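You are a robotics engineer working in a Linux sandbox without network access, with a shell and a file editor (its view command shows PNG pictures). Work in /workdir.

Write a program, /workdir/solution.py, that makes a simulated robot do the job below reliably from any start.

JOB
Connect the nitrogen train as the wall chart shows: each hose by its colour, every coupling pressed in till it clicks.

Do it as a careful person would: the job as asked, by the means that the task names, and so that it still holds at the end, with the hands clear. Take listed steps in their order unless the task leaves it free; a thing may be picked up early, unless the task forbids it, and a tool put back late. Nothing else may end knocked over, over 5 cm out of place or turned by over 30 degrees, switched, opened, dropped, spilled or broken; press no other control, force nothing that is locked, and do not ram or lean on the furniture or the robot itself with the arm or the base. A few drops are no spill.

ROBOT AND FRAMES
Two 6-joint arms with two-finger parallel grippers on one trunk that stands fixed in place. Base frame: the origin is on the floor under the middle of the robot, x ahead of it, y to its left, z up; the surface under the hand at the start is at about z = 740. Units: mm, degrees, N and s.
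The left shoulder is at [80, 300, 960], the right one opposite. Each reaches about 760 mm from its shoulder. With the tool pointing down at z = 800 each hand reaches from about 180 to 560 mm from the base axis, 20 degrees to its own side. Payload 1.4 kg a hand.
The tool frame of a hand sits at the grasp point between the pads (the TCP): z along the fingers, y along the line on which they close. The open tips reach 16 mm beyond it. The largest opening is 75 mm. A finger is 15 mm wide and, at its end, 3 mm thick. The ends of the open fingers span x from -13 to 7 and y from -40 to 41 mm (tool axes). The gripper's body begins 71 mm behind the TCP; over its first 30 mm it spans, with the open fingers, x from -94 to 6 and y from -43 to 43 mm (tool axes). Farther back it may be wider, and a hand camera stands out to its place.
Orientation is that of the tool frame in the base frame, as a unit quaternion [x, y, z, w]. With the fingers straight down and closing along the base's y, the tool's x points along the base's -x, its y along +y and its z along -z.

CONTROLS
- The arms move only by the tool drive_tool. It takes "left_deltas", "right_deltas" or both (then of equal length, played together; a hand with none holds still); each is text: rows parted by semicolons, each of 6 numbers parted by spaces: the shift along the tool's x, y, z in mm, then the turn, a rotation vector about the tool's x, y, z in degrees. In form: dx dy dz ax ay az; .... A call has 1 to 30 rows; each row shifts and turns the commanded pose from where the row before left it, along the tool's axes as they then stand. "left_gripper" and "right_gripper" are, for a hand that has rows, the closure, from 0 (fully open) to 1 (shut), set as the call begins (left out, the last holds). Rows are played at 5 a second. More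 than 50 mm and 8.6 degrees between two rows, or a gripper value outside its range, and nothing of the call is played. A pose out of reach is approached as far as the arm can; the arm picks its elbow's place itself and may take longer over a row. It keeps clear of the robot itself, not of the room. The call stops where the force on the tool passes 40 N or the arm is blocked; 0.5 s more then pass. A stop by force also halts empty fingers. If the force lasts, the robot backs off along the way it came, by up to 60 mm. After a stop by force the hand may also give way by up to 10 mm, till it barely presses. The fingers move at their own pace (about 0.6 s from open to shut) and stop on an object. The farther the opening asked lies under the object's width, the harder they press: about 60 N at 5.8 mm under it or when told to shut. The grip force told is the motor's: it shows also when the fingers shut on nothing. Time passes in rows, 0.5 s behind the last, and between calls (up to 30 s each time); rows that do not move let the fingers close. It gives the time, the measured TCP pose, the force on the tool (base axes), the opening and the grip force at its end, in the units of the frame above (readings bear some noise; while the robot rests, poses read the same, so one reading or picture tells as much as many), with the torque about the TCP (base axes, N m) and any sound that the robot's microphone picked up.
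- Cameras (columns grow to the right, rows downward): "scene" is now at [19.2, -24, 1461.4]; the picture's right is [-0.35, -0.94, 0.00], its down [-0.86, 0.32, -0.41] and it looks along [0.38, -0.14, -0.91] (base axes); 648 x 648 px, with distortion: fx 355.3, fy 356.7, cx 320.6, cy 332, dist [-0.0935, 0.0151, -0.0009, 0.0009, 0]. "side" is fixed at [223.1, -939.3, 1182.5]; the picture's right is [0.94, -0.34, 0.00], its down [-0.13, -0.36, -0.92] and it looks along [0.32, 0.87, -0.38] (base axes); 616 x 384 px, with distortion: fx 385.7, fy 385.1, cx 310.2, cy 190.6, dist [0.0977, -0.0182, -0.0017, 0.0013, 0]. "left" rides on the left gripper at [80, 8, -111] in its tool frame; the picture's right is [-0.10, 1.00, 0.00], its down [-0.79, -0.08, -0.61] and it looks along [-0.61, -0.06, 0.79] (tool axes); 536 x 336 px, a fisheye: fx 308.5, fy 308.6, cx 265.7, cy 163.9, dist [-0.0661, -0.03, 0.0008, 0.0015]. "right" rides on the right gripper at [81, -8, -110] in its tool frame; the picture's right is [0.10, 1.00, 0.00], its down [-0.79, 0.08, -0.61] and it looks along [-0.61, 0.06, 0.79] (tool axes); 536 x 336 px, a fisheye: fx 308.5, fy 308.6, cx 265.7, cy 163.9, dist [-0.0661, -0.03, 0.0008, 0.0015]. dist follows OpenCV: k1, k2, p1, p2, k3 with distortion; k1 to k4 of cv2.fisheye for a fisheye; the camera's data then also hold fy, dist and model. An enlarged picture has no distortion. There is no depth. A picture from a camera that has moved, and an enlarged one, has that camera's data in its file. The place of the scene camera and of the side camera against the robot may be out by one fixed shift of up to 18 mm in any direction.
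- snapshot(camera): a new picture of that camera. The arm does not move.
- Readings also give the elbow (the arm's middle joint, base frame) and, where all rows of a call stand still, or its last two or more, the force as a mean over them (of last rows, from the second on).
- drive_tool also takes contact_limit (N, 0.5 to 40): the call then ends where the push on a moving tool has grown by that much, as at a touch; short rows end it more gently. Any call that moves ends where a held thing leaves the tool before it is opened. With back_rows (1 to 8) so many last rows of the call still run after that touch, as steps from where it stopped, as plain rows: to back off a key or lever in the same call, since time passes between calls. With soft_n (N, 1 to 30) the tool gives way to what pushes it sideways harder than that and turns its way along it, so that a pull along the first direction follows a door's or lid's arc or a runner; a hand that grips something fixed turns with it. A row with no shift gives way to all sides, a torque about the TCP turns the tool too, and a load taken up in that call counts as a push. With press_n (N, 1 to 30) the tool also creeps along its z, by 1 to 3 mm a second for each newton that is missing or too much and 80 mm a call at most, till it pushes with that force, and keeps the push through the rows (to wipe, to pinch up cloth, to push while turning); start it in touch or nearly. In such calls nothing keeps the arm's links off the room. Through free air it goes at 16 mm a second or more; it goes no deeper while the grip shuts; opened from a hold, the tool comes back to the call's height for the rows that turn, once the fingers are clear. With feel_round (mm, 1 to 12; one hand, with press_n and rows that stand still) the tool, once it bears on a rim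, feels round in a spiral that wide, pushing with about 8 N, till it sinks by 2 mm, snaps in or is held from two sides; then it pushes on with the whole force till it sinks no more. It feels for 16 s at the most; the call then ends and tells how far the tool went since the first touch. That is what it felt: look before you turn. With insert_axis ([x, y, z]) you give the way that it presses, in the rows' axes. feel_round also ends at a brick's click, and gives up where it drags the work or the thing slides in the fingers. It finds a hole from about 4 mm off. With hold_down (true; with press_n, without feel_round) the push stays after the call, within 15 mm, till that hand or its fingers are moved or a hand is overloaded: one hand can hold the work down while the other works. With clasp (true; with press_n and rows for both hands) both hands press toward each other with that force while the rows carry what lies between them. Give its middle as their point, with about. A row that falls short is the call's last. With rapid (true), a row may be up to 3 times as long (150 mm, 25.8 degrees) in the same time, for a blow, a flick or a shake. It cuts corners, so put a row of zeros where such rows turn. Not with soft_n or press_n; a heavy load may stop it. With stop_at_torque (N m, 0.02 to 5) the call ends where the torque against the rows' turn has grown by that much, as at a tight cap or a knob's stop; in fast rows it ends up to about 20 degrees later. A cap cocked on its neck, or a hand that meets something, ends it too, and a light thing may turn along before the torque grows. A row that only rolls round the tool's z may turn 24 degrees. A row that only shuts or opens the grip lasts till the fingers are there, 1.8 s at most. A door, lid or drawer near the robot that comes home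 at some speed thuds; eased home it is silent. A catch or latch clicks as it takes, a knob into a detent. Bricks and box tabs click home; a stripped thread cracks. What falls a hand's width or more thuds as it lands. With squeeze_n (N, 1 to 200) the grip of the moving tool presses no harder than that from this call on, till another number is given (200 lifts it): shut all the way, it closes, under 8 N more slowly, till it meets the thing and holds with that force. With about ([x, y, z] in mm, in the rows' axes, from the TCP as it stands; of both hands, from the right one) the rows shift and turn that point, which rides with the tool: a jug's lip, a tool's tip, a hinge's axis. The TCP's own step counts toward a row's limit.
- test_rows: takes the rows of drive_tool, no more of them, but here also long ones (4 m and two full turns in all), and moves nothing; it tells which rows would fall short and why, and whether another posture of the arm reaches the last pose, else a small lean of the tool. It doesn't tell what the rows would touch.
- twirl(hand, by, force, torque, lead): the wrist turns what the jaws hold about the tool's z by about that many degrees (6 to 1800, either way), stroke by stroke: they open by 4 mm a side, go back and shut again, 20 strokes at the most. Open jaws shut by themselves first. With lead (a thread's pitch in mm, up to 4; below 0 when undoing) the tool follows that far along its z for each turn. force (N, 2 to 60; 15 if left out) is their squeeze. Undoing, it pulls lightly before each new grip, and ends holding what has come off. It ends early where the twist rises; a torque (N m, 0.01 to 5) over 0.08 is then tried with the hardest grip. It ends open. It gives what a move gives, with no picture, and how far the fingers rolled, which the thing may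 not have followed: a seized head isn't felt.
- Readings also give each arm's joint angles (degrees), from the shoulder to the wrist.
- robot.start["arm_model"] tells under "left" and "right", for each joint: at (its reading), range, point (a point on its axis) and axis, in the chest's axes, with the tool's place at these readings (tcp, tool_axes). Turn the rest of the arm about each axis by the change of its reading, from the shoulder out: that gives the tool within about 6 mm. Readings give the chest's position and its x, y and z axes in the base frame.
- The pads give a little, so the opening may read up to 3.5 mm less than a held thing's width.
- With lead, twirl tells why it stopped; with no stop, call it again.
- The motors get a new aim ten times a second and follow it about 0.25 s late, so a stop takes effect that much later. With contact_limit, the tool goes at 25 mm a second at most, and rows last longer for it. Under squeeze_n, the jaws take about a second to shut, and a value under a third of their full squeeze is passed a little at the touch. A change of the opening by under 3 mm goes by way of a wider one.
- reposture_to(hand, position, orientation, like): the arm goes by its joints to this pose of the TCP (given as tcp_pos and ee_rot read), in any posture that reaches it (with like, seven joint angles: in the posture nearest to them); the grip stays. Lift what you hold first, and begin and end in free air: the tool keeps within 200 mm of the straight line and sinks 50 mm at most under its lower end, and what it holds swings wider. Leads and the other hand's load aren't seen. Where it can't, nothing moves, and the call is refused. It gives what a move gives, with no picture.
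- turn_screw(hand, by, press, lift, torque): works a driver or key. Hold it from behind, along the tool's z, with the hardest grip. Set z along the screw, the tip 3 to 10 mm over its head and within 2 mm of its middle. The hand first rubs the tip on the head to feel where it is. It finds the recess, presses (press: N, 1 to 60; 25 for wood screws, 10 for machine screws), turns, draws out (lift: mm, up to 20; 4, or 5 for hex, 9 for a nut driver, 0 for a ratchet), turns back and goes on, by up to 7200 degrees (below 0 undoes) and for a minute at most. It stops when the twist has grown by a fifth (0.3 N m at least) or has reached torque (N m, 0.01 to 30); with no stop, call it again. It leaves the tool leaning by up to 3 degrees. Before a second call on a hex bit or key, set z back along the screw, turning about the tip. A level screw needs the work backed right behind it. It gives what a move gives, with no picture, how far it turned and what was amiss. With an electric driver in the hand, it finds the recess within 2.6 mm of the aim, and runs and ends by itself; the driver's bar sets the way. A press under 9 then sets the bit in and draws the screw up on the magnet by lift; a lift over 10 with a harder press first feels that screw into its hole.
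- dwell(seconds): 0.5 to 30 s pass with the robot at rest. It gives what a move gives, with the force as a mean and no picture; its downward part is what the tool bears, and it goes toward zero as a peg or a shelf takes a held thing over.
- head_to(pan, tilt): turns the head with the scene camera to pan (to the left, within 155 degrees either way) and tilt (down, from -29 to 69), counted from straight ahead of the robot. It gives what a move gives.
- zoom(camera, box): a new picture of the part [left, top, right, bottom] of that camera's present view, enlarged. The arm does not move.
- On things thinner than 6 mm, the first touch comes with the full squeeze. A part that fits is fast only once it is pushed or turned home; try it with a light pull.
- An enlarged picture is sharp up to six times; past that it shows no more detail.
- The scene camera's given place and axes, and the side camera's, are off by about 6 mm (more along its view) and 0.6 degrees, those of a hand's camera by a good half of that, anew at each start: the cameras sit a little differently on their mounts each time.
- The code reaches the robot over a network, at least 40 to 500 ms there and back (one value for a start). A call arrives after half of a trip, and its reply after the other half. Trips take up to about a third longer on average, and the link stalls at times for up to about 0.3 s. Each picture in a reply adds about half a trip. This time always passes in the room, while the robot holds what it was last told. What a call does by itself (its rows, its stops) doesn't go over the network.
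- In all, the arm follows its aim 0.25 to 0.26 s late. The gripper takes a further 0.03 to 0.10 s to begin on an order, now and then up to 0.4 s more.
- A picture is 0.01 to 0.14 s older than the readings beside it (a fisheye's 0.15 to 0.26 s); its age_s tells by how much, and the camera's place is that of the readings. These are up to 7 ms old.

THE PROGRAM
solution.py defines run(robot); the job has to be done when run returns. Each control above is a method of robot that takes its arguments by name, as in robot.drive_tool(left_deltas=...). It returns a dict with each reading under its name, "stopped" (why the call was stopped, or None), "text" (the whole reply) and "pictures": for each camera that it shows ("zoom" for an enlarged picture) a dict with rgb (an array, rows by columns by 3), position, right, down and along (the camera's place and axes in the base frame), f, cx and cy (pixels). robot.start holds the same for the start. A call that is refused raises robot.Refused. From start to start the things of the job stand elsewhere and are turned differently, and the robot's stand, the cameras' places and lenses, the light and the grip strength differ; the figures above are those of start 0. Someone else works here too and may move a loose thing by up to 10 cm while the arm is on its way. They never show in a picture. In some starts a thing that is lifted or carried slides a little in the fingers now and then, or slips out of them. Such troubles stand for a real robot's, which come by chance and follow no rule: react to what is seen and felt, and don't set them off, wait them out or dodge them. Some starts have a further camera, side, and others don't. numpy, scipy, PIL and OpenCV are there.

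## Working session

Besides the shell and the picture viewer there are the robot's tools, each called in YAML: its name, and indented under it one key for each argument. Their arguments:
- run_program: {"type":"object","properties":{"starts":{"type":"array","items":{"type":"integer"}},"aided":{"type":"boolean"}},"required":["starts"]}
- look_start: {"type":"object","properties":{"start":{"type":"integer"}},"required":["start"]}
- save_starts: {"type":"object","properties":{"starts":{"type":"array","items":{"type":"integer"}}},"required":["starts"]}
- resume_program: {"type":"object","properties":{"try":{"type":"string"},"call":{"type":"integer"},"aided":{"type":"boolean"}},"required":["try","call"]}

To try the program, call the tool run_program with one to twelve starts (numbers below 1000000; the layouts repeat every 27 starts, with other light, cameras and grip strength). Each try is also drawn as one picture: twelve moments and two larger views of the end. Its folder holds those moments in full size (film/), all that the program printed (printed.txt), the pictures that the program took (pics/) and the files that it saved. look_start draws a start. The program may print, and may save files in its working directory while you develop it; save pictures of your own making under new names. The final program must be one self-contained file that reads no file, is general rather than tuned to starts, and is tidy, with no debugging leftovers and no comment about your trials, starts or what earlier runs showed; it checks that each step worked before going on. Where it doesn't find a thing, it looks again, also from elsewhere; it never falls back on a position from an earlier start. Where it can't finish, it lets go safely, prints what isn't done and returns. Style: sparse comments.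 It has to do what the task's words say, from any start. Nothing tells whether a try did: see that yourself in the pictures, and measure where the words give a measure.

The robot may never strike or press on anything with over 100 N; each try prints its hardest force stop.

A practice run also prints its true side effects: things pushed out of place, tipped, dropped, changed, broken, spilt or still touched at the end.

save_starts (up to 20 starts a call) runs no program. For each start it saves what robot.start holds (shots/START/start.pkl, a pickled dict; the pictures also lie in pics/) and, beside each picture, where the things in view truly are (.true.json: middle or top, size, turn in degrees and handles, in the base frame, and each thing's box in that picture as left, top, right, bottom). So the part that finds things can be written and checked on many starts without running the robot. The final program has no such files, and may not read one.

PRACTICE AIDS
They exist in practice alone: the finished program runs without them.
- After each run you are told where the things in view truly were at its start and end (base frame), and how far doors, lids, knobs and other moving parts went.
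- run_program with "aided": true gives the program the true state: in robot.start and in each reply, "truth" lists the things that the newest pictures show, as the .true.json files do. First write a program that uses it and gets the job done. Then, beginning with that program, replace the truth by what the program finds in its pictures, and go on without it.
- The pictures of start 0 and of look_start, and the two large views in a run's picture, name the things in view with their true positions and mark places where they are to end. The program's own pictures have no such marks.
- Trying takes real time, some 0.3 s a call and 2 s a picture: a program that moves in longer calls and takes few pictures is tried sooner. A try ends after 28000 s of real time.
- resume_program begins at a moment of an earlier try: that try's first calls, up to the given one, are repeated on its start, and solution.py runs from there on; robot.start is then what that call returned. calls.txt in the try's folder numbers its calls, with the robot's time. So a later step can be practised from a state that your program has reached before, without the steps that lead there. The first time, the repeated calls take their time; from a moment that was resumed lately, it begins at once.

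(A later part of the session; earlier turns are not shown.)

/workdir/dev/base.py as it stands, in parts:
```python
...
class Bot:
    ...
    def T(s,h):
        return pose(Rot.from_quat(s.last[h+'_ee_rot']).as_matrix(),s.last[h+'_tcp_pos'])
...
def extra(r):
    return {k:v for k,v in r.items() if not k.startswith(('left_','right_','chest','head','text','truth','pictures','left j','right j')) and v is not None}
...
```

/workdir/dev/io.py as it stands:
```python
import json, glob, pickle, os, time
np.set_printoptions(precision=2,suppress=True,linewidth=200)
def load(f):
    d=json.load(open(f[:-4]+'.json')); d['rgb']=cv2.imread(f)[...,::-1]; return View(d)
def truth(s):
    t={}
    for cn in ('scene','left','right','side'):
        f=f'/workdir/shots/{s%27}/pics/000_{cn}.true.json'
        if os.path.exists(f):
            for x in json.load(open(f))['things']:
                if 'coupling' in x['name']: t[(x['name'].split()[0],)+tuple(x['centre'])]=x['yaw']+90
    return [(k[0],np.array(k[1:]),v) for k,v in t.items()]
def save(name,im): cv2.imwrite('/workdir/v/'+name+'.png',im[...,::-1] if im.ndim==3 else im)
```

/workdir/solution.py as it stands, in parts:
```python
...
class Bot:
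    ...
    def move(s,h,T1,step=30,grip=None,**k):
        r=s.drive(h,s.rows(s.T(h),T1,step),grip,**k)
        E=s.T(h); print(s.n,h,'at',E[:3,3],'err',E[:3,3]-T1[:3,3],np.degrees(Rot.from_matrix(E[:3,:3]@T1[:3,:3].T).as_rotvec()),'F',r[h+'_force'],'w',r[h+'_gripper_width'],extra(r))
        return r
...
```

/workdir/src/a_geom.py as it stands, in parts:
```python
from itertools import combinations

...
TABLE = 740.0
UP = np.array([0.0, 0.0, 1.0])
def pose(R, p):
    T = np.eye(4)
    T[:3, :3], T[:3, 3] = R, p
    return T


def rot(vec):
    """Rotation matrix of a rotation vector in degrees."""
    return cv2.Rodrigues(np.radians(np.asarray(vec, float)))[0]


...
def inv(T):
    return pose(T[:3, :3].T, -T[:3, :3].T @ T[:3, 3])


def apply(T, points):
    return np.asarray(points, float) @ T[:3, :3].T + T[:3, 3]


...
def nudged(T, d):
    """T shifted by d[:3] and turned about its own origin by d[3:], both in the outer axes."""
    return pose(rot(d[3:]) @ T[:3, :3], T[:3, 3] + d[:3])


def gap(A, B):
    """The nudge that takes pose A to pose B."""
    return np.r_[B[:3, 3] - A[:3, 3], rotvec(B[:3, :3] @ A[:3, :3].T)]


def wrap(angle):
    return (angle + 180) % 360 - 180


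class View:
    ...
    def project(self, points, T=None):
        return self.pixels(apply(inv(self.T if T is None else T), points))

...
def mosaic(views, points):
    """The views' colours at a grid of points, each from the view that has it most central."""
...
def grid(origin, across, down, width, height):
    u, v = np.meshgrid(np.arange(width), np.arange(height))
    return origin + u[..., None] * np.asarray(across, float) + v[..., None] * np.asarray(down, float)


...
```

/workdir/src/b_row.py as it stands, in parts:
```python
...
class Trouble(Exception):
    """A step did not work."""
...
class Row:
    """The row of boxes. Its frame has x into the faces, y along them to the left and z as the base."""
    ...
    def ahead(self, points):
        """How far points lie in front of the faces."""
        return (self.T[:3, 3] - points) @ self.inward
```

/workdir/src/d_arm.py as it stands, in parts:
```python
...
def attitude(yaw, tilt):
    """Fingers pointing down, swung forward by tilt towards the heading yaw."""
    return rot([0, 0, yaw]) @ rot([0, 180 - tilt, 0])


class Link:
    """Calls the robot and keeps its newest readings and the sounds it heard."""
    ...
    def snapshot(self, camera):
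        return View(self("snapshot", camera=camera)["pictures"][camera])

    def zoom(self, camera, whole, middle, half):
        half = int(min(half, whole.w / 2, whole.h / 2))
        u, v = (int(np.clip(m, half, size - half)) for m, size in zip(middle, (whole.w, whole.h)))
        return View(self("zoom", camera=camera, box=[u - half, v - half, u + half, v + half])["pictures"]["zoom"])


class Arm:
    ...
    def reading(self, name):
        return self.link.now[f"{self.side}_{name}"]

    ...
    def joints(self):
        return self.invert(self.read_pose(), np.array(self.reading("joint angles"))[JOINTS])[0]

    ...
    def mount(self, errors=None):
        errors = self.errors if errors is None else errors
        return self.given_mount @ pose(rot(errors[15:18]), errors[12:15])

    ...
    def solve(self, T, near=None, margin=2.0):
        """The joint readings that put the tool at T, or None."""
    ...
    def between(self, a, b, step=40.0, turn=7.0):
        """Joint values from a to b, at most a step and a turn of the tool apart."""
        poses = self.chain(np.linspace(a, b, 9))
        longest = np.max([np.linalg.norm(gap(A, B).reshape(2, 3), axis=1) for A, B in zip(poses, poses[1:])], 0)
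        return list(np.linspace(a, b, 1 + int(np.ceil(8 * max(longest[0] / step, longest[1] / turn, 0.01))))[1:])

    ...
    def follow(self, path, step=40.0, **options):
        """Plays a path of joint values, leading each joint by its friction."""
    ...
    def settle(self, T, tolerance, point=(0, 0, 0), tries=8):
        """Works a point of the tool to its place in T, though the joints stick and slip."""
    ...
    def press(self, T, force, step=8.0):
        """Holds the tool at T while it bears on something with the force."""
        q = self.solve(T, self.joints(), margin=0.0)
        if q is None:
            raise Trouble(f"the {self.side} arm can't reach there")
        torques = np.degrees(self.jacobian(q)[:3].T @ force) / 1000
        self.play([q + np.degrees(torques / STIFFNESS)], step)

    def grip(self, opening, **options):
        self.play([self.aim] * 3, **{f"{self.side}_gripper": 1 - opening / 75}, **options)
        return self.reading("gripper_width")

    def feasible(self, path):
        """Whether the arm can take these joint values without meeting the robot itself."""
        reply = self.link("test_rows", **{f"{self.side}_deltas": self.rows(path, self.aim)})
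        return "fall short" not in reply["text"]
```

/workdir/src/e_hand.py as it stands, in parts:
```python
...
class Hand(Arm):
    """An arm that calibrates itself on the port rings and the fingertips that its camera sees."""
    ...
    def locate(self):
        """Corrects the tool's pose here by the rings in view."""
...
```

```bash
cd /workdir; cat > src/c_bench.py <<'EOF'


TINTS = {"red": (33, 0.9), "yellow": (85, 1.2), "green": (173, 0.58), "blue": (241, 0.7)}
AXIS_Z, TIP, HEX, COLLAR = TABLE + 7.5, 30.5, 10.5, 18.5


def colour_shares(rgb, ground):
    """How much each pixel shows each hose colour, judged against the colour of the ground."""
    level = (rgb.astype(np.float32) + 4) / (np.asarray(ground, np.float32) + 4)
    r, g, b = np.moveaxis(np.log(level), -1, 0)
    x, y = (r - g) / 2 ** 0.5, (r + g - 2 * b) / 6 ** 0.5
    hue, depth, value = np.degrees(np.arctan2(y, x)), np.hypot(x, y), level.max(-1)
    shares = {name: np.clip((depth / full - 0.22) / 0.36, 0, 1) * (np.abs(wrap(hue - middle)) < 26) * (value > 0.15)
              for name, (middle, full) in TINTS.items()}
    shares["black"] = np.clip((0.68 - value) / 0.22, 0, 1) * np.clip((0.3 - depth) / 0.1, 0, 1)
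    return {name: share.astype(np.float32) for name, share in shares.items()}


def patch(along, across, step=1.5):
    """Points that fill a rectangle in a coupling's frame."""
    spans = [np.linspace(a, b, 1 + max(1, round((b - a) / step))) for a, b in (along, across)]
    return np.stack(np.meshgrid(*spans), -1).reshape(-1, 2)


class Coupling:
    """A loose coupling. Its frame sits in the middle of the coloured sleeve, x towards the stem."""

    def __init__(self, colour, T, score):
        self.colour, self.T, self.score = colour, T, score

    @property
    def place(self):
        return self.T[:3, 3]

    @property
    def heading(self):
        return np.degrees(np.arctan2(self.T[1, 0], self.T[0, 0]))


class Bench:
    """The bench from above, a pixel to the millimetre, with its hoses and loose couplings."""

    INSIDE = np.vstack([patch((-9.5, 9.5), (-7, 7)), patch((-17, -11), (-4, 4)), patch((-25, -19), (-1.5, 1.5))])
    OUTSIDE = np.vstack([patch((13, 19), (-7, 7), 2)]
                        + [patch(along, across, 2) * [1, side] for side in (1, -1)
                           for along, across in (((-9, 9), (10, 12)), ((-21, -13), (7, 11)))])

    def __init__(self, views, row):
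        self.row, self.corner = row, apply(row.T, [4, row.y[0] + 200, AXIS_Z])
        points = grid(self.corner, -row.left, -row.inward, int(row.y[0] - row.y[-1]) + 400, 340)
        self.image, self.seen = mosaic(views, points)
        self.image = cv2.GaussianBlur(self.image, (0, 0), 0.5)
        coarse = cv2.medianBlur(cv2.resize(self.image, None, fx=0.25, fy=0.25, interpolation=cv2.INTER_AREA), 17)
        ground = cv2.resize(coarse, self.image.shape[1::-1])
        typical = np.median(self.image[30:200][self.seen[30:200]], 0)
        self.shares = colour_shares(self.image, np.maximum(ground, 0.7 * typical))
        wide = cv2.morphologyEx(self.shares["black"], cv2.MORPH_OPEN, np.ones((29, 29), np.uint8))
        self.hidden = ndimage.maximum_filter((wide > 0.5) | ~self.seen, 5)
        for share in self.shares.values():
            share[self.hidden] = 0
        self.hoses = np.max(list(self.shares.values()), 0)

    def pixels(self, xy):
        d = self.corner[:2] - xy
        return np.stack([d @ self.row.left[:2], d @ self.row.inward[:2]], -1)

    def sample(self, image, poses, points):
        """The image at the points of each pose (x, y, heading)."""
        poses = np.atleast_2d(poses)
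        turn = np.exp(1j * np.radians(poses[:, 2:]))
        z = poses[:, :1] + 1j * poses[:, 1:2] + turn * (points[:, 0] + 1j * points[:, 1])
        uv = self.pixels(np.stack([z.real, z.imag], -1)).astype(np.float32)
        return cv2.remap(image, uv, None, cv2.INTER_LINEAR)

    def couplings(self, colour, count):
        own = self.shares[colour]
        covered = np.maximum(own, 0.6 * self.hoses)

        def best(poses):
            scores = self.sample(covered, poses, self.INSIDE).mean(1) - 0.6 * self.sample(own, poses, self.OUTSIDE).mean(1)
            return poses[scores.argmax()], scores.max()

        def around(shifts, turns):
            return np.stack(np.meshgrid(shifts, shifts, turns), -1).reshape(-1, 3)

        thick = cv2.GaussianBlur(own, (0, 0), 4.5)
        spots = np.argwhere((thick == ndimage.maximum_filter(thick, 9)) & (thick > 0.55))
        found = []
        for i, j in sorted(spots, key=lambda spot: -thick[tuple(spot)])[:14]:
            start = (self.corner - j * self.row.left - i * self.row.inward)[:2]
            rough, _ = best(np.r_[start, 0] + around(np.arange(-8, 9, 2), np.arange(0, 360, 12)))
            found.append(best(rough + around(np.arange(-2, 2.1, 0.5), np.arange(-12, 13, 2))))
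        kept = []
        for (x, y, heading), score in sorted(found, key=lambda f: -f[1]):
            if score > 0.66 and all(np.hypot(*(c.place[:2] - [x, y])) > 14 for c in kept):
                kept.append(Coupling(colour, pose(rot([0, 0, heading]), [x, y, AXIS_Z]), score))
        return kept[:count]
EOF
cat > dev/t5.py <<'EOF'
for f in ('src/a_geom.py','src/b_row.py','src/c_bench.py','dev/io.py'): exec(open('/workdir/'+f).read())
for s in (0,1,2,4,5,8,11,16,19,20,21):
    V=[load(f) for f in sorted(glob.glob(f'/workdir/runs/013_start{s}/pics/*zoom.png'))]
    row=Row(V)
    for v in V: v.T[2,3]+=row.eye_lift
    t=time.time(); B=Bench(V,row); C=[c for k in B.shares for c in B.couplings(k,3)]; t=time.time()-t
    tr=truth(s); E=[]; extra=[]
    for c in C:
        p=c.place+6*c.T[:3,0]; k=min([x for x in tr if x[0]==c.colour],key=lambda x:np.linalg.norm(x[1]-p))
        if np.linalg.norm(k[1]-p)>30: extra.append((c.colour,round(c.score,2))); continue
        E.append(np.r_[(p-k[1])[:2],wrap(c.heading-k[2]),c.score,p[:2]])
    E=np.array(E); A=np.c_[np.ones(len(E)),E[:,5]/100]; r=E[:,:2]-A@np.linalg.lstsq(A,E[:,:2],rcond=None)[0]
    print(s,len(E),len(tr),extra,'t %.1f'%t,'off',E[:,:2].mean(0).round(),'res',np.abs(r).max(0).round(1),'ang',E[:,2].round(),'min',E[:,3].min().round(2))
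EOF
python3 dev/t5.py
```

```text
0 10 10 [('black', np.float32(0.7))] t 0.5 off [ 4. 15.] res [1.5 0.8] ang [ 1. -1.  0.  0. -0. -0.  0. -1. -2. -1.] min 0.91
1 10 10 [('black', np.float32(0.85))] t 0.4 off [-4.  5.] res [1.3 1. ] ang [ 1.  2.  2.  1. -1.  1.  1.  2. -1. -2.] min 0.89
2 8 10 [('black', np.float32(0.77)), ('black', np.float32(0.73))] t 0.5 off [ 15. -14.] res [0.5 1.1] ang [-1. -1.  2.  0. -1. -1.  0. -1.] min 0.91
4 10 10 [('black', np.float32(0.79))] t 0.5 off [19. 10.] res [1.4 0.7] ang [ 1. -1.  0.  0. -3. -1. -1.  1. -1.  1.] min 0.94
5 10 10 [('black', np.float32(0.72))] t 0.5 off [-9.  9.] res [13.3  3. ] ang [ -3.   1.  -1.  -1.   0.   0.   0.   0.  -3. 177.] min 0.85
8 10 10 [('black', np.float32(0.78))] t 0.5 off [13.  9.] res [5.8 1.3] ang [-0. -0.  1. -0.  0.  0.  2.  1. -1.  4.] min 0.86
11 10 10 [('black', np.float32(0.74))] t 0.5 off [-5.  4.] res [2.  0.8] ang [ 1. -1.  0.  0.  1. -1.  0.  0. -1. -5.] min 0.9
16 10 10 [('black', np.float32(0.7))] t 0.5 off [3. 3.] res [0.6 0.4] ang [ 0.  0.  1.  1.  0.  0.  1. -1. -2.  0.] min 0.84
19 8 10 [('black', np.float32(0.81)), ('black', np.float32(0.75)), ('black', np.float32(0.71))] t 0.5 off [8. 2.] res [0.7 0.5] ang [ 0.  1. -1.  1.  1.  1. -1.  0.] min 0.88
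20 10 10 [] t 0.5 off [-2.  4.] res [1.2 1.5] ang [ 1. -1. -0.  2.  0.  1.  1.  1. -1. -1.] min 0.91
21 10 10 [] t 0.5 off [-5.  8.] res [0.8 1.4] ang [-2.  0.  1. -1.  0.  1. -1.  1.  0.  0.] min 0.87
```

```bash
cd /workdir; cat > /tmp/x.py <<'EOF'
for f in ('src/a_geom.py','src/b_row.py','src/c_bench.py','dev/io.py'): exec(open('/workdir/'+f).read())
ims=[]
for s in (1,2,5,8,19,11):
    V=[load(f) for f in sorted(glob.glob(f'/workdir/runs/013_start{s}/pics/*zoom.png'))]
    row=Row(V)
    for v in V: v.T[2,3]+=row.eye_lift
    B=Bench(V,row); C=B.couplings('black',4); print(s,[(c.place[:2].round(),row.ahead(c.place).round(),c.score.round(2)) for c in C])
    p=np.mean([x[1] for x in truth(s) if x[0]=='black'],0)
    P=grid(p+[40,70,0],[0,-.5,0],[-.5,0,0],260,260); im=mosaic(V,P)[0]; im=np.clip(im*1.8,0,255).astype(np.uint8)
    m=cv2.remap(B.shares['black'],B.pixels(P[...,:2]).astype(np.float32),None,1); m=np.dstack([(m*255).astype(np.uint8)]*3)
    ims.append(np.vstack([im,m]))
save('a',np.hstack(ims))
EOF
python3 /tmp/x.py
```

```text
1 [(array([ 429., -388.]), np.float64(78.0), np.float32(0.93)), (array([ 445., -341.]), np.float64(62.0), np.float32(0.91)), (array([ 178., -496.]), np.float64(330.0), np.float32(0.85)), (array([500., 331.]), np.float64(2.0), np.float32(0.74))]
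2 [(array([ 191., -436.]), np.float64(328.0), np.float32(0.77)), (array([ 189., -462.]), np.float64(330.0), np.float32(0.73))]
5 [(array([ 507., -318.]), np.float64(44.0), np.float32(0.88)), (array([ 506., -267.]), np.float64(45.0), np.float32(0.85)), (array([ 547., -183.]), np.float64(5.0), np.float32(0.72)), (array([553., 288.]), np.float64(0.0), np.float32(0.66))]
8 [(array([ 431., -354.]), np.float64(44.0), np.float32(0.9)), (array([ 455., -309.]), np.float64(20.0), np.float32(0.86)), (array([ 187., -477.]), np.float64(289.0), np.float32(0.78)), (array([469., -16.]), np.float64(2.0), np.float32(0.67))]
19 [(array([ 184., -489.]), np.float64(329.0), np.float32(0.81)), (array([ 184., -458.]), np.float64(330.0), np.float32(0.75)), (array([ 184., -473.]), np.float64(330.0), np.float32(0.71))]
11 [(array([ 495., -409.]), np.float64(57.0), np.float32(0.92)), (array([ 481., -457.]), np.float64(70.0), np.float32(0.9)), (array([552., 253.]), np.float64(4.0), np.float32(0.74))]
```

View /workdir/v/a.png

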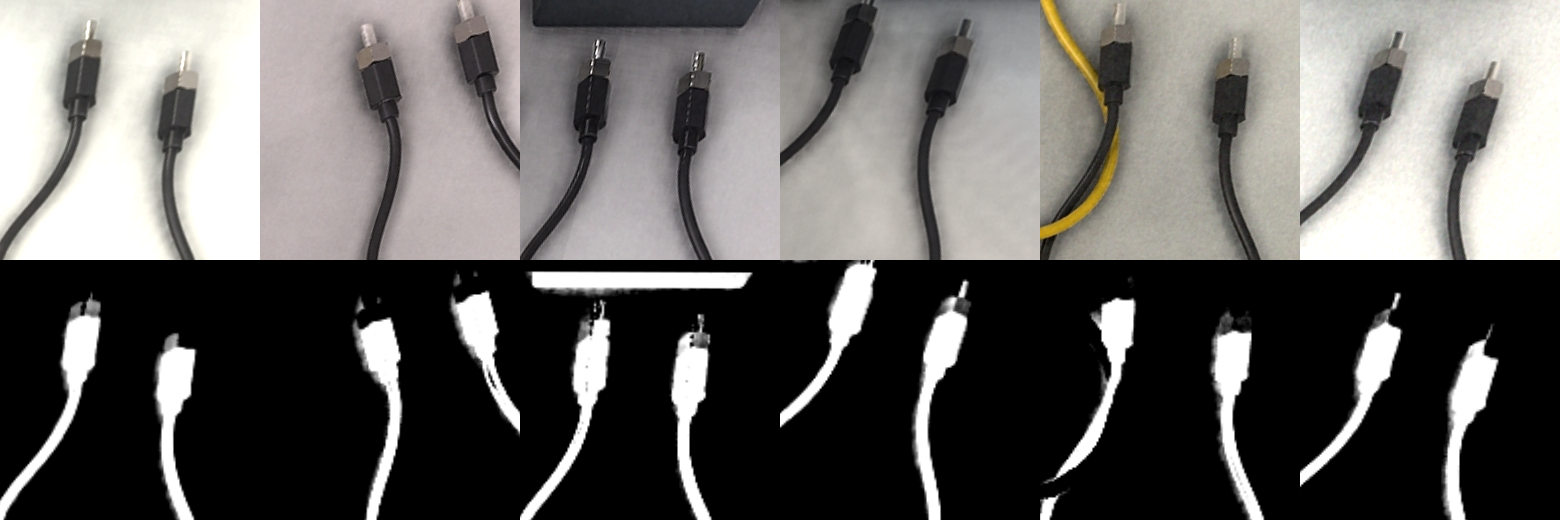

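```bash
cd /workdir; python3 - <<'EOF'
s=open('src/c_bench.py').read()
s=s.replace("np.clip((0.68 - value) / 0.22, 0, 1)","np.clip((0.6 - value) / 0.2, 0, 1)")
a=s.index("    INSIDE ="); b=s.index("    def __init__(self, views, row)")
s=s[:a]+'''    BODY = np.vstack([patch((-9.5, 9.5), (-7, 7)), patch((-17, -11), (-4, 4)), patch((-25, -19), (-1.5, 1.5))])
    NUT = patch((12.5, 17.5), (-6, 6))
    BESIDE = np.vstack([patch(along, across, step) * [1, side] for side in (1, -1) for along, across, step in (
        ((-9, 9), (10, 12), 3), ((-19, -12.5), (6.5, 9), 1.3), ((-25, -20.5), (5, 8), 1.5), ((21, 27), (5.5, 8), 2))])
    TAIL = np.vstack([patch((-s, -s + 0.1), (18 - s, s - 18), (s - 18) / 5)[::2] for s in (30, 36, 42)])

'''+s[b:]
s=s.replace("""            scores = self.sample(covered, poses, self.INSIDE).mean(1) - 0.6 * self.sample(own, poses, self.OUTSIDE).mean(1)
""","""            tail = self.sample(covered, poses, self.TAIL).reshape(len(poses), 3, -1).max(2).mean(1)
            scores = (self.sample(covered, poses, self.BODY).mean(1) - 0.25 * (1 - tail)
                      - 0.5 * self.sample(own, poses, self.BESIDE).mean(1)
                      - (0.06 if colour == "black" else 0.25) * self.sample(own, poses, self.NUT).mean(1))
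""")
s=s.replace("""        wide = cv2.morphologyEx""","""        dark = np.median(self.shares["black"][150:, 150:-150], axis=1) > 0.2
        self.depth = 150 + (dark.argmax() if dark.any() else len(dark))
        self.shares["black"][:6] = self.shares["black"][self.depth - 5:] = 0
        wide = cv2.morphologyEx""").replace("[:14]","[:20]")
open('src/c_bench.py','w').write(s)
EOF
sed -i "s/print(s,len(E)/print(s,B.depth,len(E)/" dev/t5.py; python3 dev/t5.py
```

```text
0 276 10 10 [] t 0.4 off [ 5. 15.] res [1.1 0.8] ang [ 1.  1.  0.  2. -0.  2. -1.  2. -4. -1.] min 0.95
1 314 10 10 [] t 0.4 off [-4.  5.] res [1.  1.1] ang [ 1.  2.  2.  1. -1. -1.  1.  2. -1. -0.] min 0.87
2 326 10 10 [] t 0.4 off [ 14. -14.] res [1.  2.1] ang [-1. -1.  2. -2. -1. -3.  0. -1.  0. -2.] min 0.89
4 276 10 10 [] t 0.3 off [20. 10.] res [1.5 0.7] ang [-1.  1.  2.  0. -1. -1.  1. -1.  1.  1.] min 0.93
5 340 10 10 [] t 0.3 off [-8.  9.] res [1.8 2.4] ang [-3. -1.  1. -1.  2. -2. -2.  2.  1.  1.] min 0.89
8 276 10 10 [] t 0.3 off [12.  9.] res [1.6 1.6] ang [-0. -0.  3.  2.  0.  2.  0.  1.  1.  2.] min 0.89
11 340 10 10 [] t 0.3 off [-5.  4.] res [0.8 1.1] ang [ 1.  1.  0. -2.  1.  1. -2.  2.  1. -3.] min 0.93
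16 272 10 10 [] t 0.4 off [3. 3.] res [1.3 1.1] ang [ 0.  0.  1.  1.  0.  2. -1. -1. -2.  0.] min 0.92
19 323 10 10 [('black', np.float32(0.69))] t 0.3 off [8. 2.] res [1.6 1. ] ang [ 0.  1. -1.  1.  1.  1. -3.  0.  1.  2.] min 0.86
20 340 10 10 [] t 0.3 off [-2.  4.] res [1.4 1.3] ang [ 1.  1.  2. -2.  2.  1.  1.  1.  1. -3.] min 0.93
21 261 10 10 [] t 0.3 off [-5.  8.] res [1.2 1.6] ang [-2.  0.  1. -1.  1.  2.  1.  1.  0.  2.] min 0.95
```

```bash
cd /workdir
cat > src/g_plan.py <<'EOF'


TILT, APEX, CARRY_Z = 44.0, np.array([7.0, 0, 16]), PORT_Z + 27
SLEEVE, NUT, HOSE = -3.0, 12.0, -26.0
FINGER = np.array([[x, 0.0, z] for z in range(16, -72, -8) for x in np.linspace(7, -13 - 0.93 * (16 - z), 2 + (16 - z) // 8)])
BODY = np.array([[x, y, z] for y in (-45, 0, 45) for x, z in
                 ((7, -71), (-45, -71), (-94, -71), (-94, -101), (-125, -150), (-125, -210))]
                + [[x, y, z] for x in (62, 98) for y in (-28, 0, 28) for z in (-96, -126)], float)


def outline(opening):
    """Points on the hand's surface, in the tool's frame."""
    thickness = 3 + 0.3 * (16 - FINGER[:, 2:])
    return np.vstack([BODY] + [FINGER + [0, side, 0] * (opening / 2 + share * thickness)
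                               for side in (1, -1) for share in (0, 1)])


def raised(T, height):
    return pose(T[:3, :3], T[:3, 3] + height * UP)


def level(place, heading):
    return pose(rot([0, 0, heading]), place)


def holding(station, tilt, turn):
    """The tool's pose in the frame of a coupling that it takes so far from the sleeve's middle."""
    R = attitude(turn, tilt)
    lead = 8 * max(0, 1 - (tilt / TILT) ** 2)
    return pose(R, np.array([station, 0, -5.0]) - rot([0, 0, turn]) @ [lead, 0, 0] - R @ APEX)


@dataclass
class Grasp:
    hand: Hand
    coupling: Coupling
    station: float
    tilt: float
    turn: float
    opening: float
    clutter: float
    cost: float

    def tool(self):
        return self.coupling.T @ holding(self.station, self.tilt, self.turn)

    def held(self):
        """The coupling's pose in the tool's frame, once the pads have squared it up."""
        return inv(holding(self.station, self.tilt, 180 * round(self.turn / 180)))


class Planner:
    """Chooses grasps, and places to lay a coupling down, from one look at the bench."""

    def __init__(self, bench, hands, loose, plugged):
        self.bench, self.row, self.hands, self.loose = bench, bench.row, hands, loose
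        self.plugged = np.reshape([self.row.y[port] for port in plugged], -1)

    def clearance(self, T, opening):
        """The hand's least distance from the boxes, their columns and the couplings in their ports."""
        points = apply(inv(self.row.T) @ T, outline(opening))
        gaps = [np.min(-points[points[:, 2] < 950, 0], initial=99)]
        low = points[points[:, 2] < PORT_Z + 12]
        for y in self.plugged:
            gaps.append(np.min(np.maximum(-low[:, 0] - 38, np.abs(low[:, 1] - y) - 9), initial=99))
        return min(gaps)

    def obstacles(self, coupling):
        """What lies on the bench besides this coupling."""
        def paint(c, along, across, value):
            corners = apply(c.T, [[s, t, 0] for s, t in zip(along[::-1] + along, (-across,) * 2 + (across,) * 2)])
            cv2.fillConvexPoly(image, np.round(self.bench.pixels(corners[:, :2])).astype(np.int32), value)

        black = cv2.morphologyEx((self.bench.shares["black"] > 0.8).astype(np.float32), cv2.MORPH_OPEN, np.ones((4, 4)))
        tinted = {name: share for name, share in self.bench.shares.items() if name != "black"}
        foreign = np.max([share for name, share in tinted.items() if name != coupling.colour], 0)
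        image = np.max([black, *tinted.values()], 0)
        paint(coupling, (-HEX - 3, TIP + 2), 11.5, 0)
        paint(coupling, (-38, -HEX), 7.5, 0)
        for other in self.loose:
            if other is not coupling:
                paint(other, (-HEX, COLLAR), 8, 2)
                paint(other, (COLLAR, TIP), 3, 1)
        return np.maximum(image, foreign)

    def clutter(self, image, frames, station, tilt, opening):
        """The area of other things where the fingers come down and close, for each (x, y, heading)."""
        length, width = 7 if tilt > 35 else 11, opening / 2 + 4.5
        zone = patch((station - length, station + length), (-width, width))
        return self.bench.sample(image, frames, zone).mean(1) * 4 * length * width

    def reaches(self, hand, T, opening):
        return (self.clearance(T, opening) > 4 and hand.solve(T, margin=3) is not None
                and hand.solve(raised(T, 55), margin=3) is not None)

    def serves(self, hand, port):
        T = level(self.row.ports[port], self.row.yaw) @ holding(SLEEVE, TILT, 0)
        return all(hand.solve(nudged(T, np.r_[-back * self.row.inward + up * UP, 0, 0, 0]), margin=5) is not None
                   for back, up in ((15, 0), (70, 30)))

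    def grasps(self, coupling, hands, stations, tilts, turns):
        """The grasps that look possible, the best first."""
        image, found = self.obstacles(coupling), []
        for station, tilt, turn in product(stations, tilts, turns):
            spot = apply(coupling.T, [station, 0, 0])
            openings = (22, 15) if station < -HEX else (32, 25) if turn % 180 == 0 else (36,)
            areas = [self.clutter(image, [*spot[:2], coupling.heading + turn], 0, tilt, o)[0] for o in openings]
            choice = int(np.argmin(areas + 6 * np.arange(len(areas))))
            skew = abs(wrap(2 * turn) / 2)
            cost = areas[choice] + 6 * choice + 0.6 * skew + 0.5 * abs(station - SLEEVE) + 0.1 * abs(tilt - TILT)
            found += [Grasp(hand, coupling, station, tilt, turn, openings[choice], areas[choice],
                            cost - 0.02 * hand.sign * coupling.place[1]) for hand in hands]
        for grasp in sorted(found, key=lambda g: g.cost):
            T = grasp.tool()
            if self.reaches(grasp.hand, T, grasp.opening) and self.spares_robot(grasp.hand, T):
                yield grasp

    @staticmethod
    def spares_robot(hand, T):
        T = nudged(T, np.array([-6, 0, -4, 0, 0, 0]))
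        if (T @ hand.mount())[0, 3] > 250:
            return True
        path = [hand.solve(raised(T, height)) for height in (120, 50, 0)]
        return all(q is not None for q in path) and hand.feasible(path)

    def for_plugging(self, coupling, port):
        hands = [hand for hand in self.hands if self.serves(hand, port)]
        return next(self.grasps(coupling, hands, (SLEEVE, -6.0, 1.0), (TILT,), (0, 18, -18)), None)

    def for_shifting(self, coupling, port, other_port=None):
        """A grasp, and a place from where the coupling is easier to plug in."""
        grasps = self.grasps(coupling, self.hands, (SLEEVE, NUT, HOSE), (TILT, 30, 15, 0), (0, 20, -20, 180))
        spots = self.spots(coupling, port, other_port)
        for grasp in islice(grasps, 12):
            for T in spots:
                tool = T @ inv(grasp.held())
                if self.reaches(grasp.hand, tool, grasp.opening) and self.spares_robot(grasp.hand, tool):
                    return grasp, T
        return None

    def spots(self, coupling, port, other_port):
        frames = np.array([[*apply(self.row.T, [-ahead, self.row.y[port] + aside, 0])[:2], self.row.yaw + turn]
                           for ahead in range(60, 190, 15) for aside in range(-195, 200, 15) for turn in (0, 20, -20)])
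        way = np.linalg.norm(frames[:, :2] - coupling.place[:2], axis=1)
        image = self.obstacles(coupling)
        cost = (self.clutter(image, frames, SLEEVE, TILT, 44) + 0.4 * self.clutter(image, frames, 18, 0, 16)
                + 0.25 * way + 0.08 * np.linalg.norm(frames[:, :2] - self.row.ports[port, :2], axis=1)
                + 0.3 * np.abs(frames[:, 2] - self.row.yaw) + 2 * np.maximum(0, 375 - frames[:, 0]) + 50 * (way < 25))
        if other_port is not None:
            cost += np.maximum(0, np.linalg.norm(frames[:, :2] - self.row.ports[other_port, :2], axis=1) - 220)
        hands = [hand for hand in self.hands if self.serves(hand, port)]
        spots = (level([x, y, AXIS_Z], heading) for x, y, heading in frames[np.argsort(cost)[:150]])
        return list(islice((T for T in spots if any(self.reaches(hand, T @ holding(SLEEVE, TILT, 0), 32)
                                                    for hand in hands)), 25))
EOF
sed -i 's/^from itertools import combinations$/from dataclasses import dataclass\nfrom itertools import combinations, islice, product/' src/a_geom.py
cat > src/h_job.py <<'EOF'


class Job:
    def __init__(self, robot):
        self.link = Link(robot)
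        self.hands = [Hand(self.link, side) for side in ("left", "right")]
        self.row, self.wanted, self.plugged = None, {}, {}

    def park(self, hand):
        if np.abs(hand.aim - hand.rest).max() > 3:
            self.travel(hand, hand.rest)

    def travel(self, hand, goal, **options):
        """Takes an empty hand through free air, by way of a drawn-in posture where the direct way is tight."""
        def room(q):
            points = apply(hand.tool(q), outline(40))
            return min(np.min(self.row.ahead(points[points[:, 2] < 960]), initial=99), points[:, 2].min() - PORT_Z)

        start = hand.joints()
        hand.local = np.zeros(6)
        waypoints = [goal]
        if self.row is not None:
            least = min(room(start), room(goal), 30) - 2
            drawn_in = [np.r_[q[0], hand.rest[1:]] for q in (start, goal)]
            ways = [[goal], [drawn_in[1], goal], [drawn_in[0], goal], [*drawn_in, goal]]
            rooms = [min(room(q) for a, b in zip([start, *way], way) for q in np.linspace(a, b, 12)) for way in ways]
            waypoints = ways[int(np.argmax(np.minimum(rooms, least)))]
        path = [q for a, b in zip([start, *waypoints], waypoints) for q in hand.between(a, b, 38, 6.5)]
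        hand.follow(path, 48, **options)

    def scene(self, points, half):
        """Enlarged scene pictures round the points, each about half millimetres to either side."""
        views = []
        for point in points:
            pixels = half * self.whole.f[0] / apply(inv(self.whole.T), point)[2]
            views.append(self.link.zoom("scene", self.whole, self.whole.project(point), pixels))
            views[-1].T[2, 3] += self.row.eye_lift if self.row else 0
        return views

    def find_row(self):
        self.link("head_to", pan=-8, tilt=58)
        self.whole = self.link.snapshot("scene")
        self.row = Row(self.scene([np.array([480.0, y, 780]) for y in (330, -60, -450)], 230))
        for hand in self.hands:
            hand.row = self.row

    def read_chart(self):
        self.wanted = {"blue": (0, 2), "red": (1, 3), "yellow": (4, 7), "green": (5, 8), "black": (6, 9)}

    def calibrate(self, hand):
        outer = self.row.ports[0 if hand.sign > 0 else -1, 1]
        shots = []
        for share, ahead, z, yaw, tilt in ((0.85, 125, 860, 0, 30), (0.65, 95, 825, 30, 44), (0.1, 95, 830, 0, 46),
                                           (0.25, 130, 850, -35, 35), (0.5, 135, 875, -10, 20), (0.6, 90, 825, -30, 44)):
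            place = [self.row.T[0, 3] - ahead, share * outer, z]
            q = hand.solve(pose(attitude(hand.sign * yaw, tilt), place))
            if q is not None:
                self.travel(hand, q)
                shots.append((hand.joints(), hand.snapshot()))
        if not hand.calibrate(shots):
            raise Trouble(f"the {hand.side} hand's camera could not be calibrated")
        self.park(hand)

    def survey(self):
        for hand in self.hands:
            self.park(hand)
        span = np.linspace(self.row.y[0] - 40, self.row.y[-1] + 40, 3)
        bench = Bench(self.scene([apply(self.row.T, [-120, y, AXIS_Z]) for y in span], 215), self.row)
        loose = [c for colour in self.wanted for c in bench.couplings(colour, len(self.open_ports(colour)))]
        return Planner(bench, self.hands, loose, self.plugged)

    def open_ports(self, colour):
        return [port for port in self.wanted[colour] if port not in self.plugged]

    def tasks(self, planner):
        """Pairs of a loose coupling and its port, in the order in which to try them."""
        for colour in sorted(self.wanted, key=lambda colour: len(self.open_ports(colour))):
            ends = sorted((c for c in planner.loose if c.colour == colour), key=lambda c: -c.place[1])
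            ports = self.open_ports(colour)
            pairs = list(zip(ends, ports))
            if len(pairs) == 2 and sum(c.place[1] - self.row.ports[port, 1] for c, port in pairs) > 0:
                pairs.reverse()
            yield from pairs

    def pick(self, grasp):
        hand = grasp.hand
        self.travel(hand, hand.solve(raised(grasp.tool(), 55), margin=0), **{f"{hand.side}_gripper": 1 - grasp.opening / 75})
        hand.locate()
        self.check_lying(grasp)
        T = grasp.tool()
        hand.move(raised(T, 14), step=15)
        hand.settle(raised(T, 13), [2.5, 2, 3], APEX)
        hand.move(raised(T, 0.7), step=5)
        hand.settle(T, [2.5, 2.5, 1.2], APEX)
        width = hand.grip(0, squeeze_n=200 if grasp.station > -HEX else 20)
        if not (11 < width < 18.5 if grasp.station > -HEX else 2 < width < 11):
            raise Trouble(f"the fingers closed to {width} mm")

    def check_lying(self, grasp):
        grasp.hand.zoom(grasp.coupling.place, 60)

    def check_held(self, hand, colour, held):
        hand.zoom(apply(hand.tool(), held[:3, 3]), 50)
        return held

    def before(self, port, ahead, up=0.0):
        """A coupling's pose on a port's axis, its tip so far ahead of the ring."""
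        return level(self.row.ports[port] - (TIP + ahead) * self.row.inward + up * UP, self.row.yaw)

    def plug(self, grasp, port):
        hand, held = grasp.hand, grasp.held()
        self.pick(grasp)
        lying = hand.tool() @ held
        back = max(0, 65 - self.row.ahead(lying[:3, 3]))
        lifted = nudged(lying, np.r_[-back * self.row.inward + (CARRY_Z - AXIS_Z) * UP, 0, 0, 0])
        over = self.before(port, 30, CARRY_Z - PORT_Z)
        hand.move(*(T @ inv(held) for T in (lifted, over, self.before(port, 28, -6))), step=18)
        hand.locate()
        held = self.check_held(hand, grasp.coupling.colour, held)
        tip = apply(held, [TIP, 0, 0])
        hand.move(self.before(port, 6) @ inv(held), step=8)
        hand.settle(self.before(port, 5) @ inv(held), [2.5, 1.2, 1.2], tip)
        self.link.sounds.clear()
        hand.move(self.before(port, -3) @ inv(held), step=3)
        for force in (3, 6, 9, 12, 15, 18, 20, 22):
            depth = self.row.ahead(apply(hand.tool(), tip))
            hand.press(self.before(port, depth - 1.5) @ inv(held), force * self.row.inward)
            if self.link.sounds:
                break
        clicked = any("snap" in sound or "click" in sound for sound in self.link.sounds)
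        depth = self.row.ahead(apply(hand.tool(), tip))
        hand.press(self.before(port, depth + 0.25 * force) @ inv(held), np.zeros(3))
        if not clicked:
            hand.move(self.before(port, 30) @ inv(held), step=8)
            hand.move(self.before(port, 40, AXIS_Z - PORT_Z + 2) @ inv(held), step=8)
            raise Trouble("the coupling did not click")
        self.plugged[port] = grasp.coupling.colour
        self.release(hand, 30)

    def release(self, hand, opening):
        hand.grip(opening)
        T = hand.tool()
        hand.move(nudged(T, np.r_[(PORT_Z + 65 - T[2, 3]) * UP - 12 * self.row.inward, 0, 0, 0]), step=15)

    def shift(self, grasp, spot):
        hand, held = grasp.hand, grasp.held()
        self.pick(grasp)
        hand.move(raised(hand.tool(), 20), raised(spot @ inv(held), 20), raised(spot @ inv(held), 2), step=12)
        self.release(hand, grasp.opening)

    def step(self):
        planner = self.survey()
        tasks = list(self.tasks(planner))
        for coupling, port in tasks:
            grasp = planner.for_plugging(coupling, port)
            if grasp and grasp.clutter < 15:
                self.busy = grasp.hand
                return self.plug(grasp, port)
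        for coupling, port in tasks:
            other = [p for p in self.wanted[coupling.colour] if p in self.plugged]
            plan = planner.for_shifting(coupling, port, *other)
            if plan:
                self.busy = plan[0].hand
                return self.shift(*plan)
        raise Trouble("no coupling can be taken")

    def work(self):
        for hand in self.hands:
            self.park(hand)
        self.find_row()
        self.read_chart()
        for hand in self.hands:
            self.calibrate(hand)
        failures = 0
        for _ in range(22):
            if len(self.plugged) == 10 or failures > 4:
                break
            self.busy = None
            try:
                self.step()
            except Trouble as trouble:
                print(trouble)
                failures += 1
                if self.busy:
                    self.release(self.busy, 32)
        self.survey()


def run(robot):
    Job(robot).work()
EOF
cat > dev/hook.py <<'EOF'


# ---- dev logging ----
import pickle, time, os
np.set_printoptions(precision=1, suppress=True, linewidth=200)
DEV = dict(truth=[], n=0, shots=[], job=None, off=np.zeros(3), benches=[])
def _true(colour, near):
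    c = [t for t in DEV['truth'] if t['name'] == colour + ' coupling']
    if not c: return None
    t = min(c, key=lambda t: np.linalg.norm(np.array(t['centre']) + DEV['off'] - near))
    return np.r_[np.array(t['centre']) + DEV['off'], wrap(t['yaw'] + 90), t['tilt'] - 90]
def _say(*a): print('[%d %.0fs]' % (DEV['n'], DEV['job'].link.now['time']), *a)
def _wrap(cls, name, after=None, before=None):
    f = getattr(cls, name)
    def g(self, *a, **k):
        if before: before(self, *a, **k)
        n = DEV['n']; r = f(self, *a, **k); DEV['calls'] = DEV['n'] - n
        if after: after(self, r, *a, **k)
        return r
    setattr(cls, name, g)
def _call(self, r, name, **k):
    DEV['n'] += 1
    if r.get('truth'): DEV['truth'] = r['truth']
    if r.get('heard') or r.get('stopped') or 'out of reach' in r['text']:
        _say('  !', r.get('heard'), r.get('stopped'), [v for k, v in r.items() if 'out of reach' in k])
_wrap(Link, '__call__', _call)
def _survey(self, p):
    if not DEV['benches'] and DEV['truth']:
        for _ in range(2):
            DEV['off'][:2] += np.median([(c.place + 6 * c.T[:3, 0] - _true(c.colour, c.place)[:3])[:2] for c in p.loose], 0)
        _say('scene offset', DEV['off'])
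    DEV['benches'].append(p.bench.image)
    im = p.bench.image.copy()
    for c in p.loose:
        a, b = p.bench.pixels(apply(c.T, [[0, 0, 0], [40, 0, 0]])[:, :2]).astype(int); cv2.line(im, tuple(map(int, a)), tuple(map(int, b)), (255, 0, 255), 1)
    cv2.imwrite('bench%02d.jpg' % len(DEV['benches']), im[..., ::-1])
    _say('SURVEY', len(DEV['benches']), ' '.join('%s(%.0f,%.0f,%.0f|%.2f)' % (c.colour[:3], self.row.ahead(c.place), c.place[1], c.heading, c.score) for c in p.loose))
_wrap(Job, 'survey', _survey)
def _g(g): return '%s %s y%.0f st%.0f tilt%.0f turn%.0f open%.0f clutter%.0f' % (g.hand.side, g.coupling.colour, g.coupling.place[1], g.station, g.tilt, g.turn, g.opening, g.clutter)
def _set(self, g, x):
    DEV['g'] = g; _say('PLUG' if np.ndim(x) == 0 else 'SHIFT', _g(g), x if np.ndim(x) == 0 else x[:2, 3])
_wrap(Job, 'plug', before=_set); _wrap(Job, 'shift', before=_set)
def _inhand(hand):
    g = DEV['g']; B = hand.tool() @ g.held(); t = _true(g.coupling.colour, B[:3, 3])
    if t is None: return ''
    return 'true-nominal', inv(B)[:3, :3] @ (t[:3] - apply(B, [6, 0, 0])), 'yaw %.0f pitch %.0f' % (wrap(t[3] - np.degrees(np.arctan2(B[1, 0], B[0, 0]))), -t[4] - np.degrees(np.arcsin(B[2, 0])))
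def _settle(self, ok, T, tol, point=(0, 0, 0), **k):
    _say('   settle', ok, DEV['calls'], apply(self.tool(), point) - apply(T, point), gap(T, self.tool())[3:], *(_inhand(self) if self.reading('gripper_width') < 19 else ()))
_wrap(Arm, 'settle', _settle)
_wrap(Arm, 'grip', lambda self, w, o, **k: _say('   grip', o, w, 'F', self.reading('force'), *(_inhand(self) if o == 0 else ())))
def _press(self, r, T, F, *a):
    g = DEV['g']; B = self.tool() @ g.held(); t = _true(g.coupling.colour, B[:3, 3])
    DEV.setdefault('pr', []).append('%.0fN:%.1f/%s' % (F @ self.row.inward, -self.row.ahead(apply(B, [TIP, 0, 0])), '%.0f' % (24.5 - self.row.ahead(t[:3])) if t is not None else ''))
    if not F.any(): _say('   press', ' '.join(DEV.pop('pr')), gap(T, self.tool()))
_wrap(Arm, 'press', _press)
_wrap(Hand, 'calibrate', lambda self, ok, shots: _say('calib', self.side, ok, len(shots), [len(s[0]) for s in self.sightings], self.errors))
_wrap(Hand, 'locate', lambda self, v: _say('   locate', len(self.sightings[-1][0]), self.local))
def _zoom(self, v, point, half):
    g = DEV['g']
    DEV['shots'].append(dict(n=DEV['n'], side=self.side, view=dict(v.__dict__), tool=self.tool(), width=self.reading('gripper_width'), colour=g.coupling.colour,
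        lying=g.coupling.T, held=g.held(), truth=_true(g.coupling.colour, point), point=point))
_wrap(Hand, 'zoom', _zoom)
def run(robot):
    job = DEV['job'] = Job(robot); t = time.time()
    try: job.work()
    finally:
        pickle.dump(DEV['shots'], open('shots.pkl', 'wb')); _say('plugged', job.plugged, 'real', round(time.time() - t))
EOF
cat > build.sh <<'EOF'
#!/bin/sh
cd /workdir; cat src/*.py > solution.py; [ "$1" = dev ] && cat dev/hook.py >> solution.py; python3 -m pyflakes solution.py 2>/dev/null; python3 -c "import ast;ast.parse(open('/workdir/solution.py').read())"
EOF
chmod +x build.sh; ./build.sh dev; cat > /tmp/x.py <<'EOF'
import sys; sys.path.insert(0,'/workdir')
from solution import *
exec(open('/workdir/dev/io.py').read())
class R:
    def __init__(s,n): s.start=pickle.load(open(f'/workdir/shots/{n}/start.pkl','rb'))
    def test_rows(s,**k): return {'text':'ok'}
for s in (0,1,8,19,21):
    job=DEV['job']=Job(R(s)); V=[load(f) for f in sorted(glob.glob(f'/workdir/runs/013_start{s}/pics/*zoom.png'))]
    job.row=Row(V); job.read_chart()
    for v in V: v.T[2,3]+=job.row.eye_lift
    B=Bench(V,job.row); loose=[c for k in job.wanted for c in B.couplings(k,2)]; P=Planner(B,job.hands,loose,{})
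    import solution
    for c,port in job.tasks(P):
        t=time.time(); g=P.for_plugging(c,port); print(s,port,g and solution._g(g),'%.1f'%(time.time()-t),end=' ')
        if not g or g.clutter>15:
            r=P.for_shifting(c,port); print('->',r and (solution._g(r[0]),c.place[:2],r[1][:2,3]),'%.1f'%(time.time()-t),end='')
        print()
EOF
python3 /tmp/x.py
```

```text
0 0 left blue y92 st-3 tilt44 turn0 open32 clutter0 0.0 
0 2 left blue y42 st1 tilt44 turn0 open32 clutter1 0.0 
0 3 left red y133 st-3 tilt44 turn0 open32 clutter0 0.0 
0 1 left red y182 st-3 tilt44 turn0 open32 clutter0 0.0 
0 4 right yellow y-244 st-3 tilt44 turn0 open32 clutter0 0.0 
0 7 right yellow y-290 st-3 tilt44 turn0 open32 clutter0 0.0 
0 8 right green y-96 st-3 tilt44 turn0 open32 clutter0 0.0 
0 5 right green y-51 st-3 tilt44 turn0 open32 clutter0 0.0 
0 6 right black y-395 st-3 tilt44 turn0 open32 clutter0 0.0 
0 9 right black y-439 st-3 tilt44 turn0 open32 clutter0 0.0 
1 0 left blue y92 st-3 tilt44 turn0 open32 clutter0 0.0 
1 2 left blue y56 st-3 tilt44 turn0 open32 clutter0 0.0 
1 3 left red y224 st-3 tilt44 turn0 open32 clutter0 0.0 
1 1 left red y267 st-3 tilt44 turn0 open32 clutter0 0.0 
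1 4 right yellow y-206 st-3 tilt44 turn0 open32 clutter0 0.0 
1 7 right yellow y-256 st-3 tilt44 turn0 open32 clutter0 0.0 
1 8 right green y-67 st-3 tilt44 turn0 open32 clutter0 0.0 
1 5 right green y-18 st-3 tilt44 turn0 open32 clutter0 0.0 
1 6 right black y-341 st-3 tilt44 turn0 open32 clutter0 0.0 
1 9 right black y-388 st-3 tilt44 turn0 open32 clutter0 0.0 
8 0 left blue y135 st1 tilt44 turn0 open32 clutter6 0.0 
8 2 left blue y122 st-3 tilt44 turn0 open32 clutter0 0.0 
8 3 left red y208 st-3 tilt44 turn0 open32 clutter0 0.0 
8 1 left red y253 st-3 tilt44 turn0 open32 clutter0 0.0 
8 4 right yellow y-182 st-3 tilt44 turn0 open32 clutter0 0.0 
8 7 right yellow y-215 st-3 tilt44 turn0 open32 clutter0 0.0 
8 8 None 0.0 -> ('right green y-31 st-26 tilt44 turn-20 open22 clutter0', array([449.37, -30.69]), array([382.21, -74.72])) 0.1
8 5 left green y20 st-3 tilt44 turn0 open32 clutter0 0.0 
8 6 right black y-306 st-3 tilt44 turn0 open32 clutter0 0.0 
8 9 right black y-354 st-3 tilt44 turn0 open32 clutter0 0.0 
19 0 left blue y100 st-6 tilt44 turn0 open25 clutter70 0.0 -> ('left blue y100 st-26 tilt44 turn0 open22 clutter0', array([389.21, 100.16]), array([413.89, 120.43])) 0.1
19 2 left blue y79 st-6 tilt44 turn0 open25 clutter126 0.0 -> ('left blue y79 st-26 tilt44 turn0 open22 clutter0', array([394.03,  79.12]), array([428.4,  64.3])) 0.1
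19 3 left red y189 st-3 tilt44 turn0 open32 clutter0 0.0 
19 1 left red y238 st-3 tilt44 turn0 open32 clutter0 0.0 
19 4 right yellow y-204 st-3 tilt44 turn0 open32 clutter0 0.0 
19 7 right yellow y-249 st-3 tilt44 turn0 open32 clutter0 0.0 
19 8 right green y-65 st-3 tilt44 turn0 open32 clutter0 0.0 
19 5 right green y-15 st-3 tilt44 turn0 open32 clutter0 0.0 
19 6 right black y-288 st-6 tilt44 turn18 open36 clutter57 0.0 -> ('right black y-288 st12 tilt44 turn0 open25 clutter8', array([ 350.77, -288.02]), array([ 380.24, -291.29])) 0.2
19 9 right black y-346 st-3 tilt44 turn0 open32 clutter0 0.0 
21 0 left blue y125 st-3 tilt44 turn0 open32 clutter0 0.0 
21 2 left blue y77 st-3 tilt44 turn0 open32 clutter0 0.0 
21 3 left red y222 st-3 tilt44 turn0 open32 clutter0 0.0 
21 1 left red y269 st-3 tilt44 turn0 open32 clutter0 0.0 
21 4 right yellow y-219 st-6 tilt44 turn0 open25 clutter106 0.0 -> ('right yellow y-219 st-26 tilt44 turn0 open22 clutter5', array([ 398.09, -219.29]), array([ 394.61, -180.28])) 0.1
21 7 right yellow y-231 st-6 tilt44 turn18 open36 clutter26 0.0 -> ('right yellow y-231 st-26 tilt44 turn0 open22 clutter0', array([ 378.08, -230.78]), array([ 394.56, -263.28])) 0.1
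21 8 right green y-42 st-3 tilt44 turn0 open32 clutter0 0.0 
21 5 left green y4 st-3 tilt44 turn0 open32 clutter0 0.0 
21 6 right black y-317 st-3 tilt44 turn0 open32 clutter0 0.0 
21 9 right black y-365 st-3 tilt44 turn0 open32 clutter0 0.0 
```

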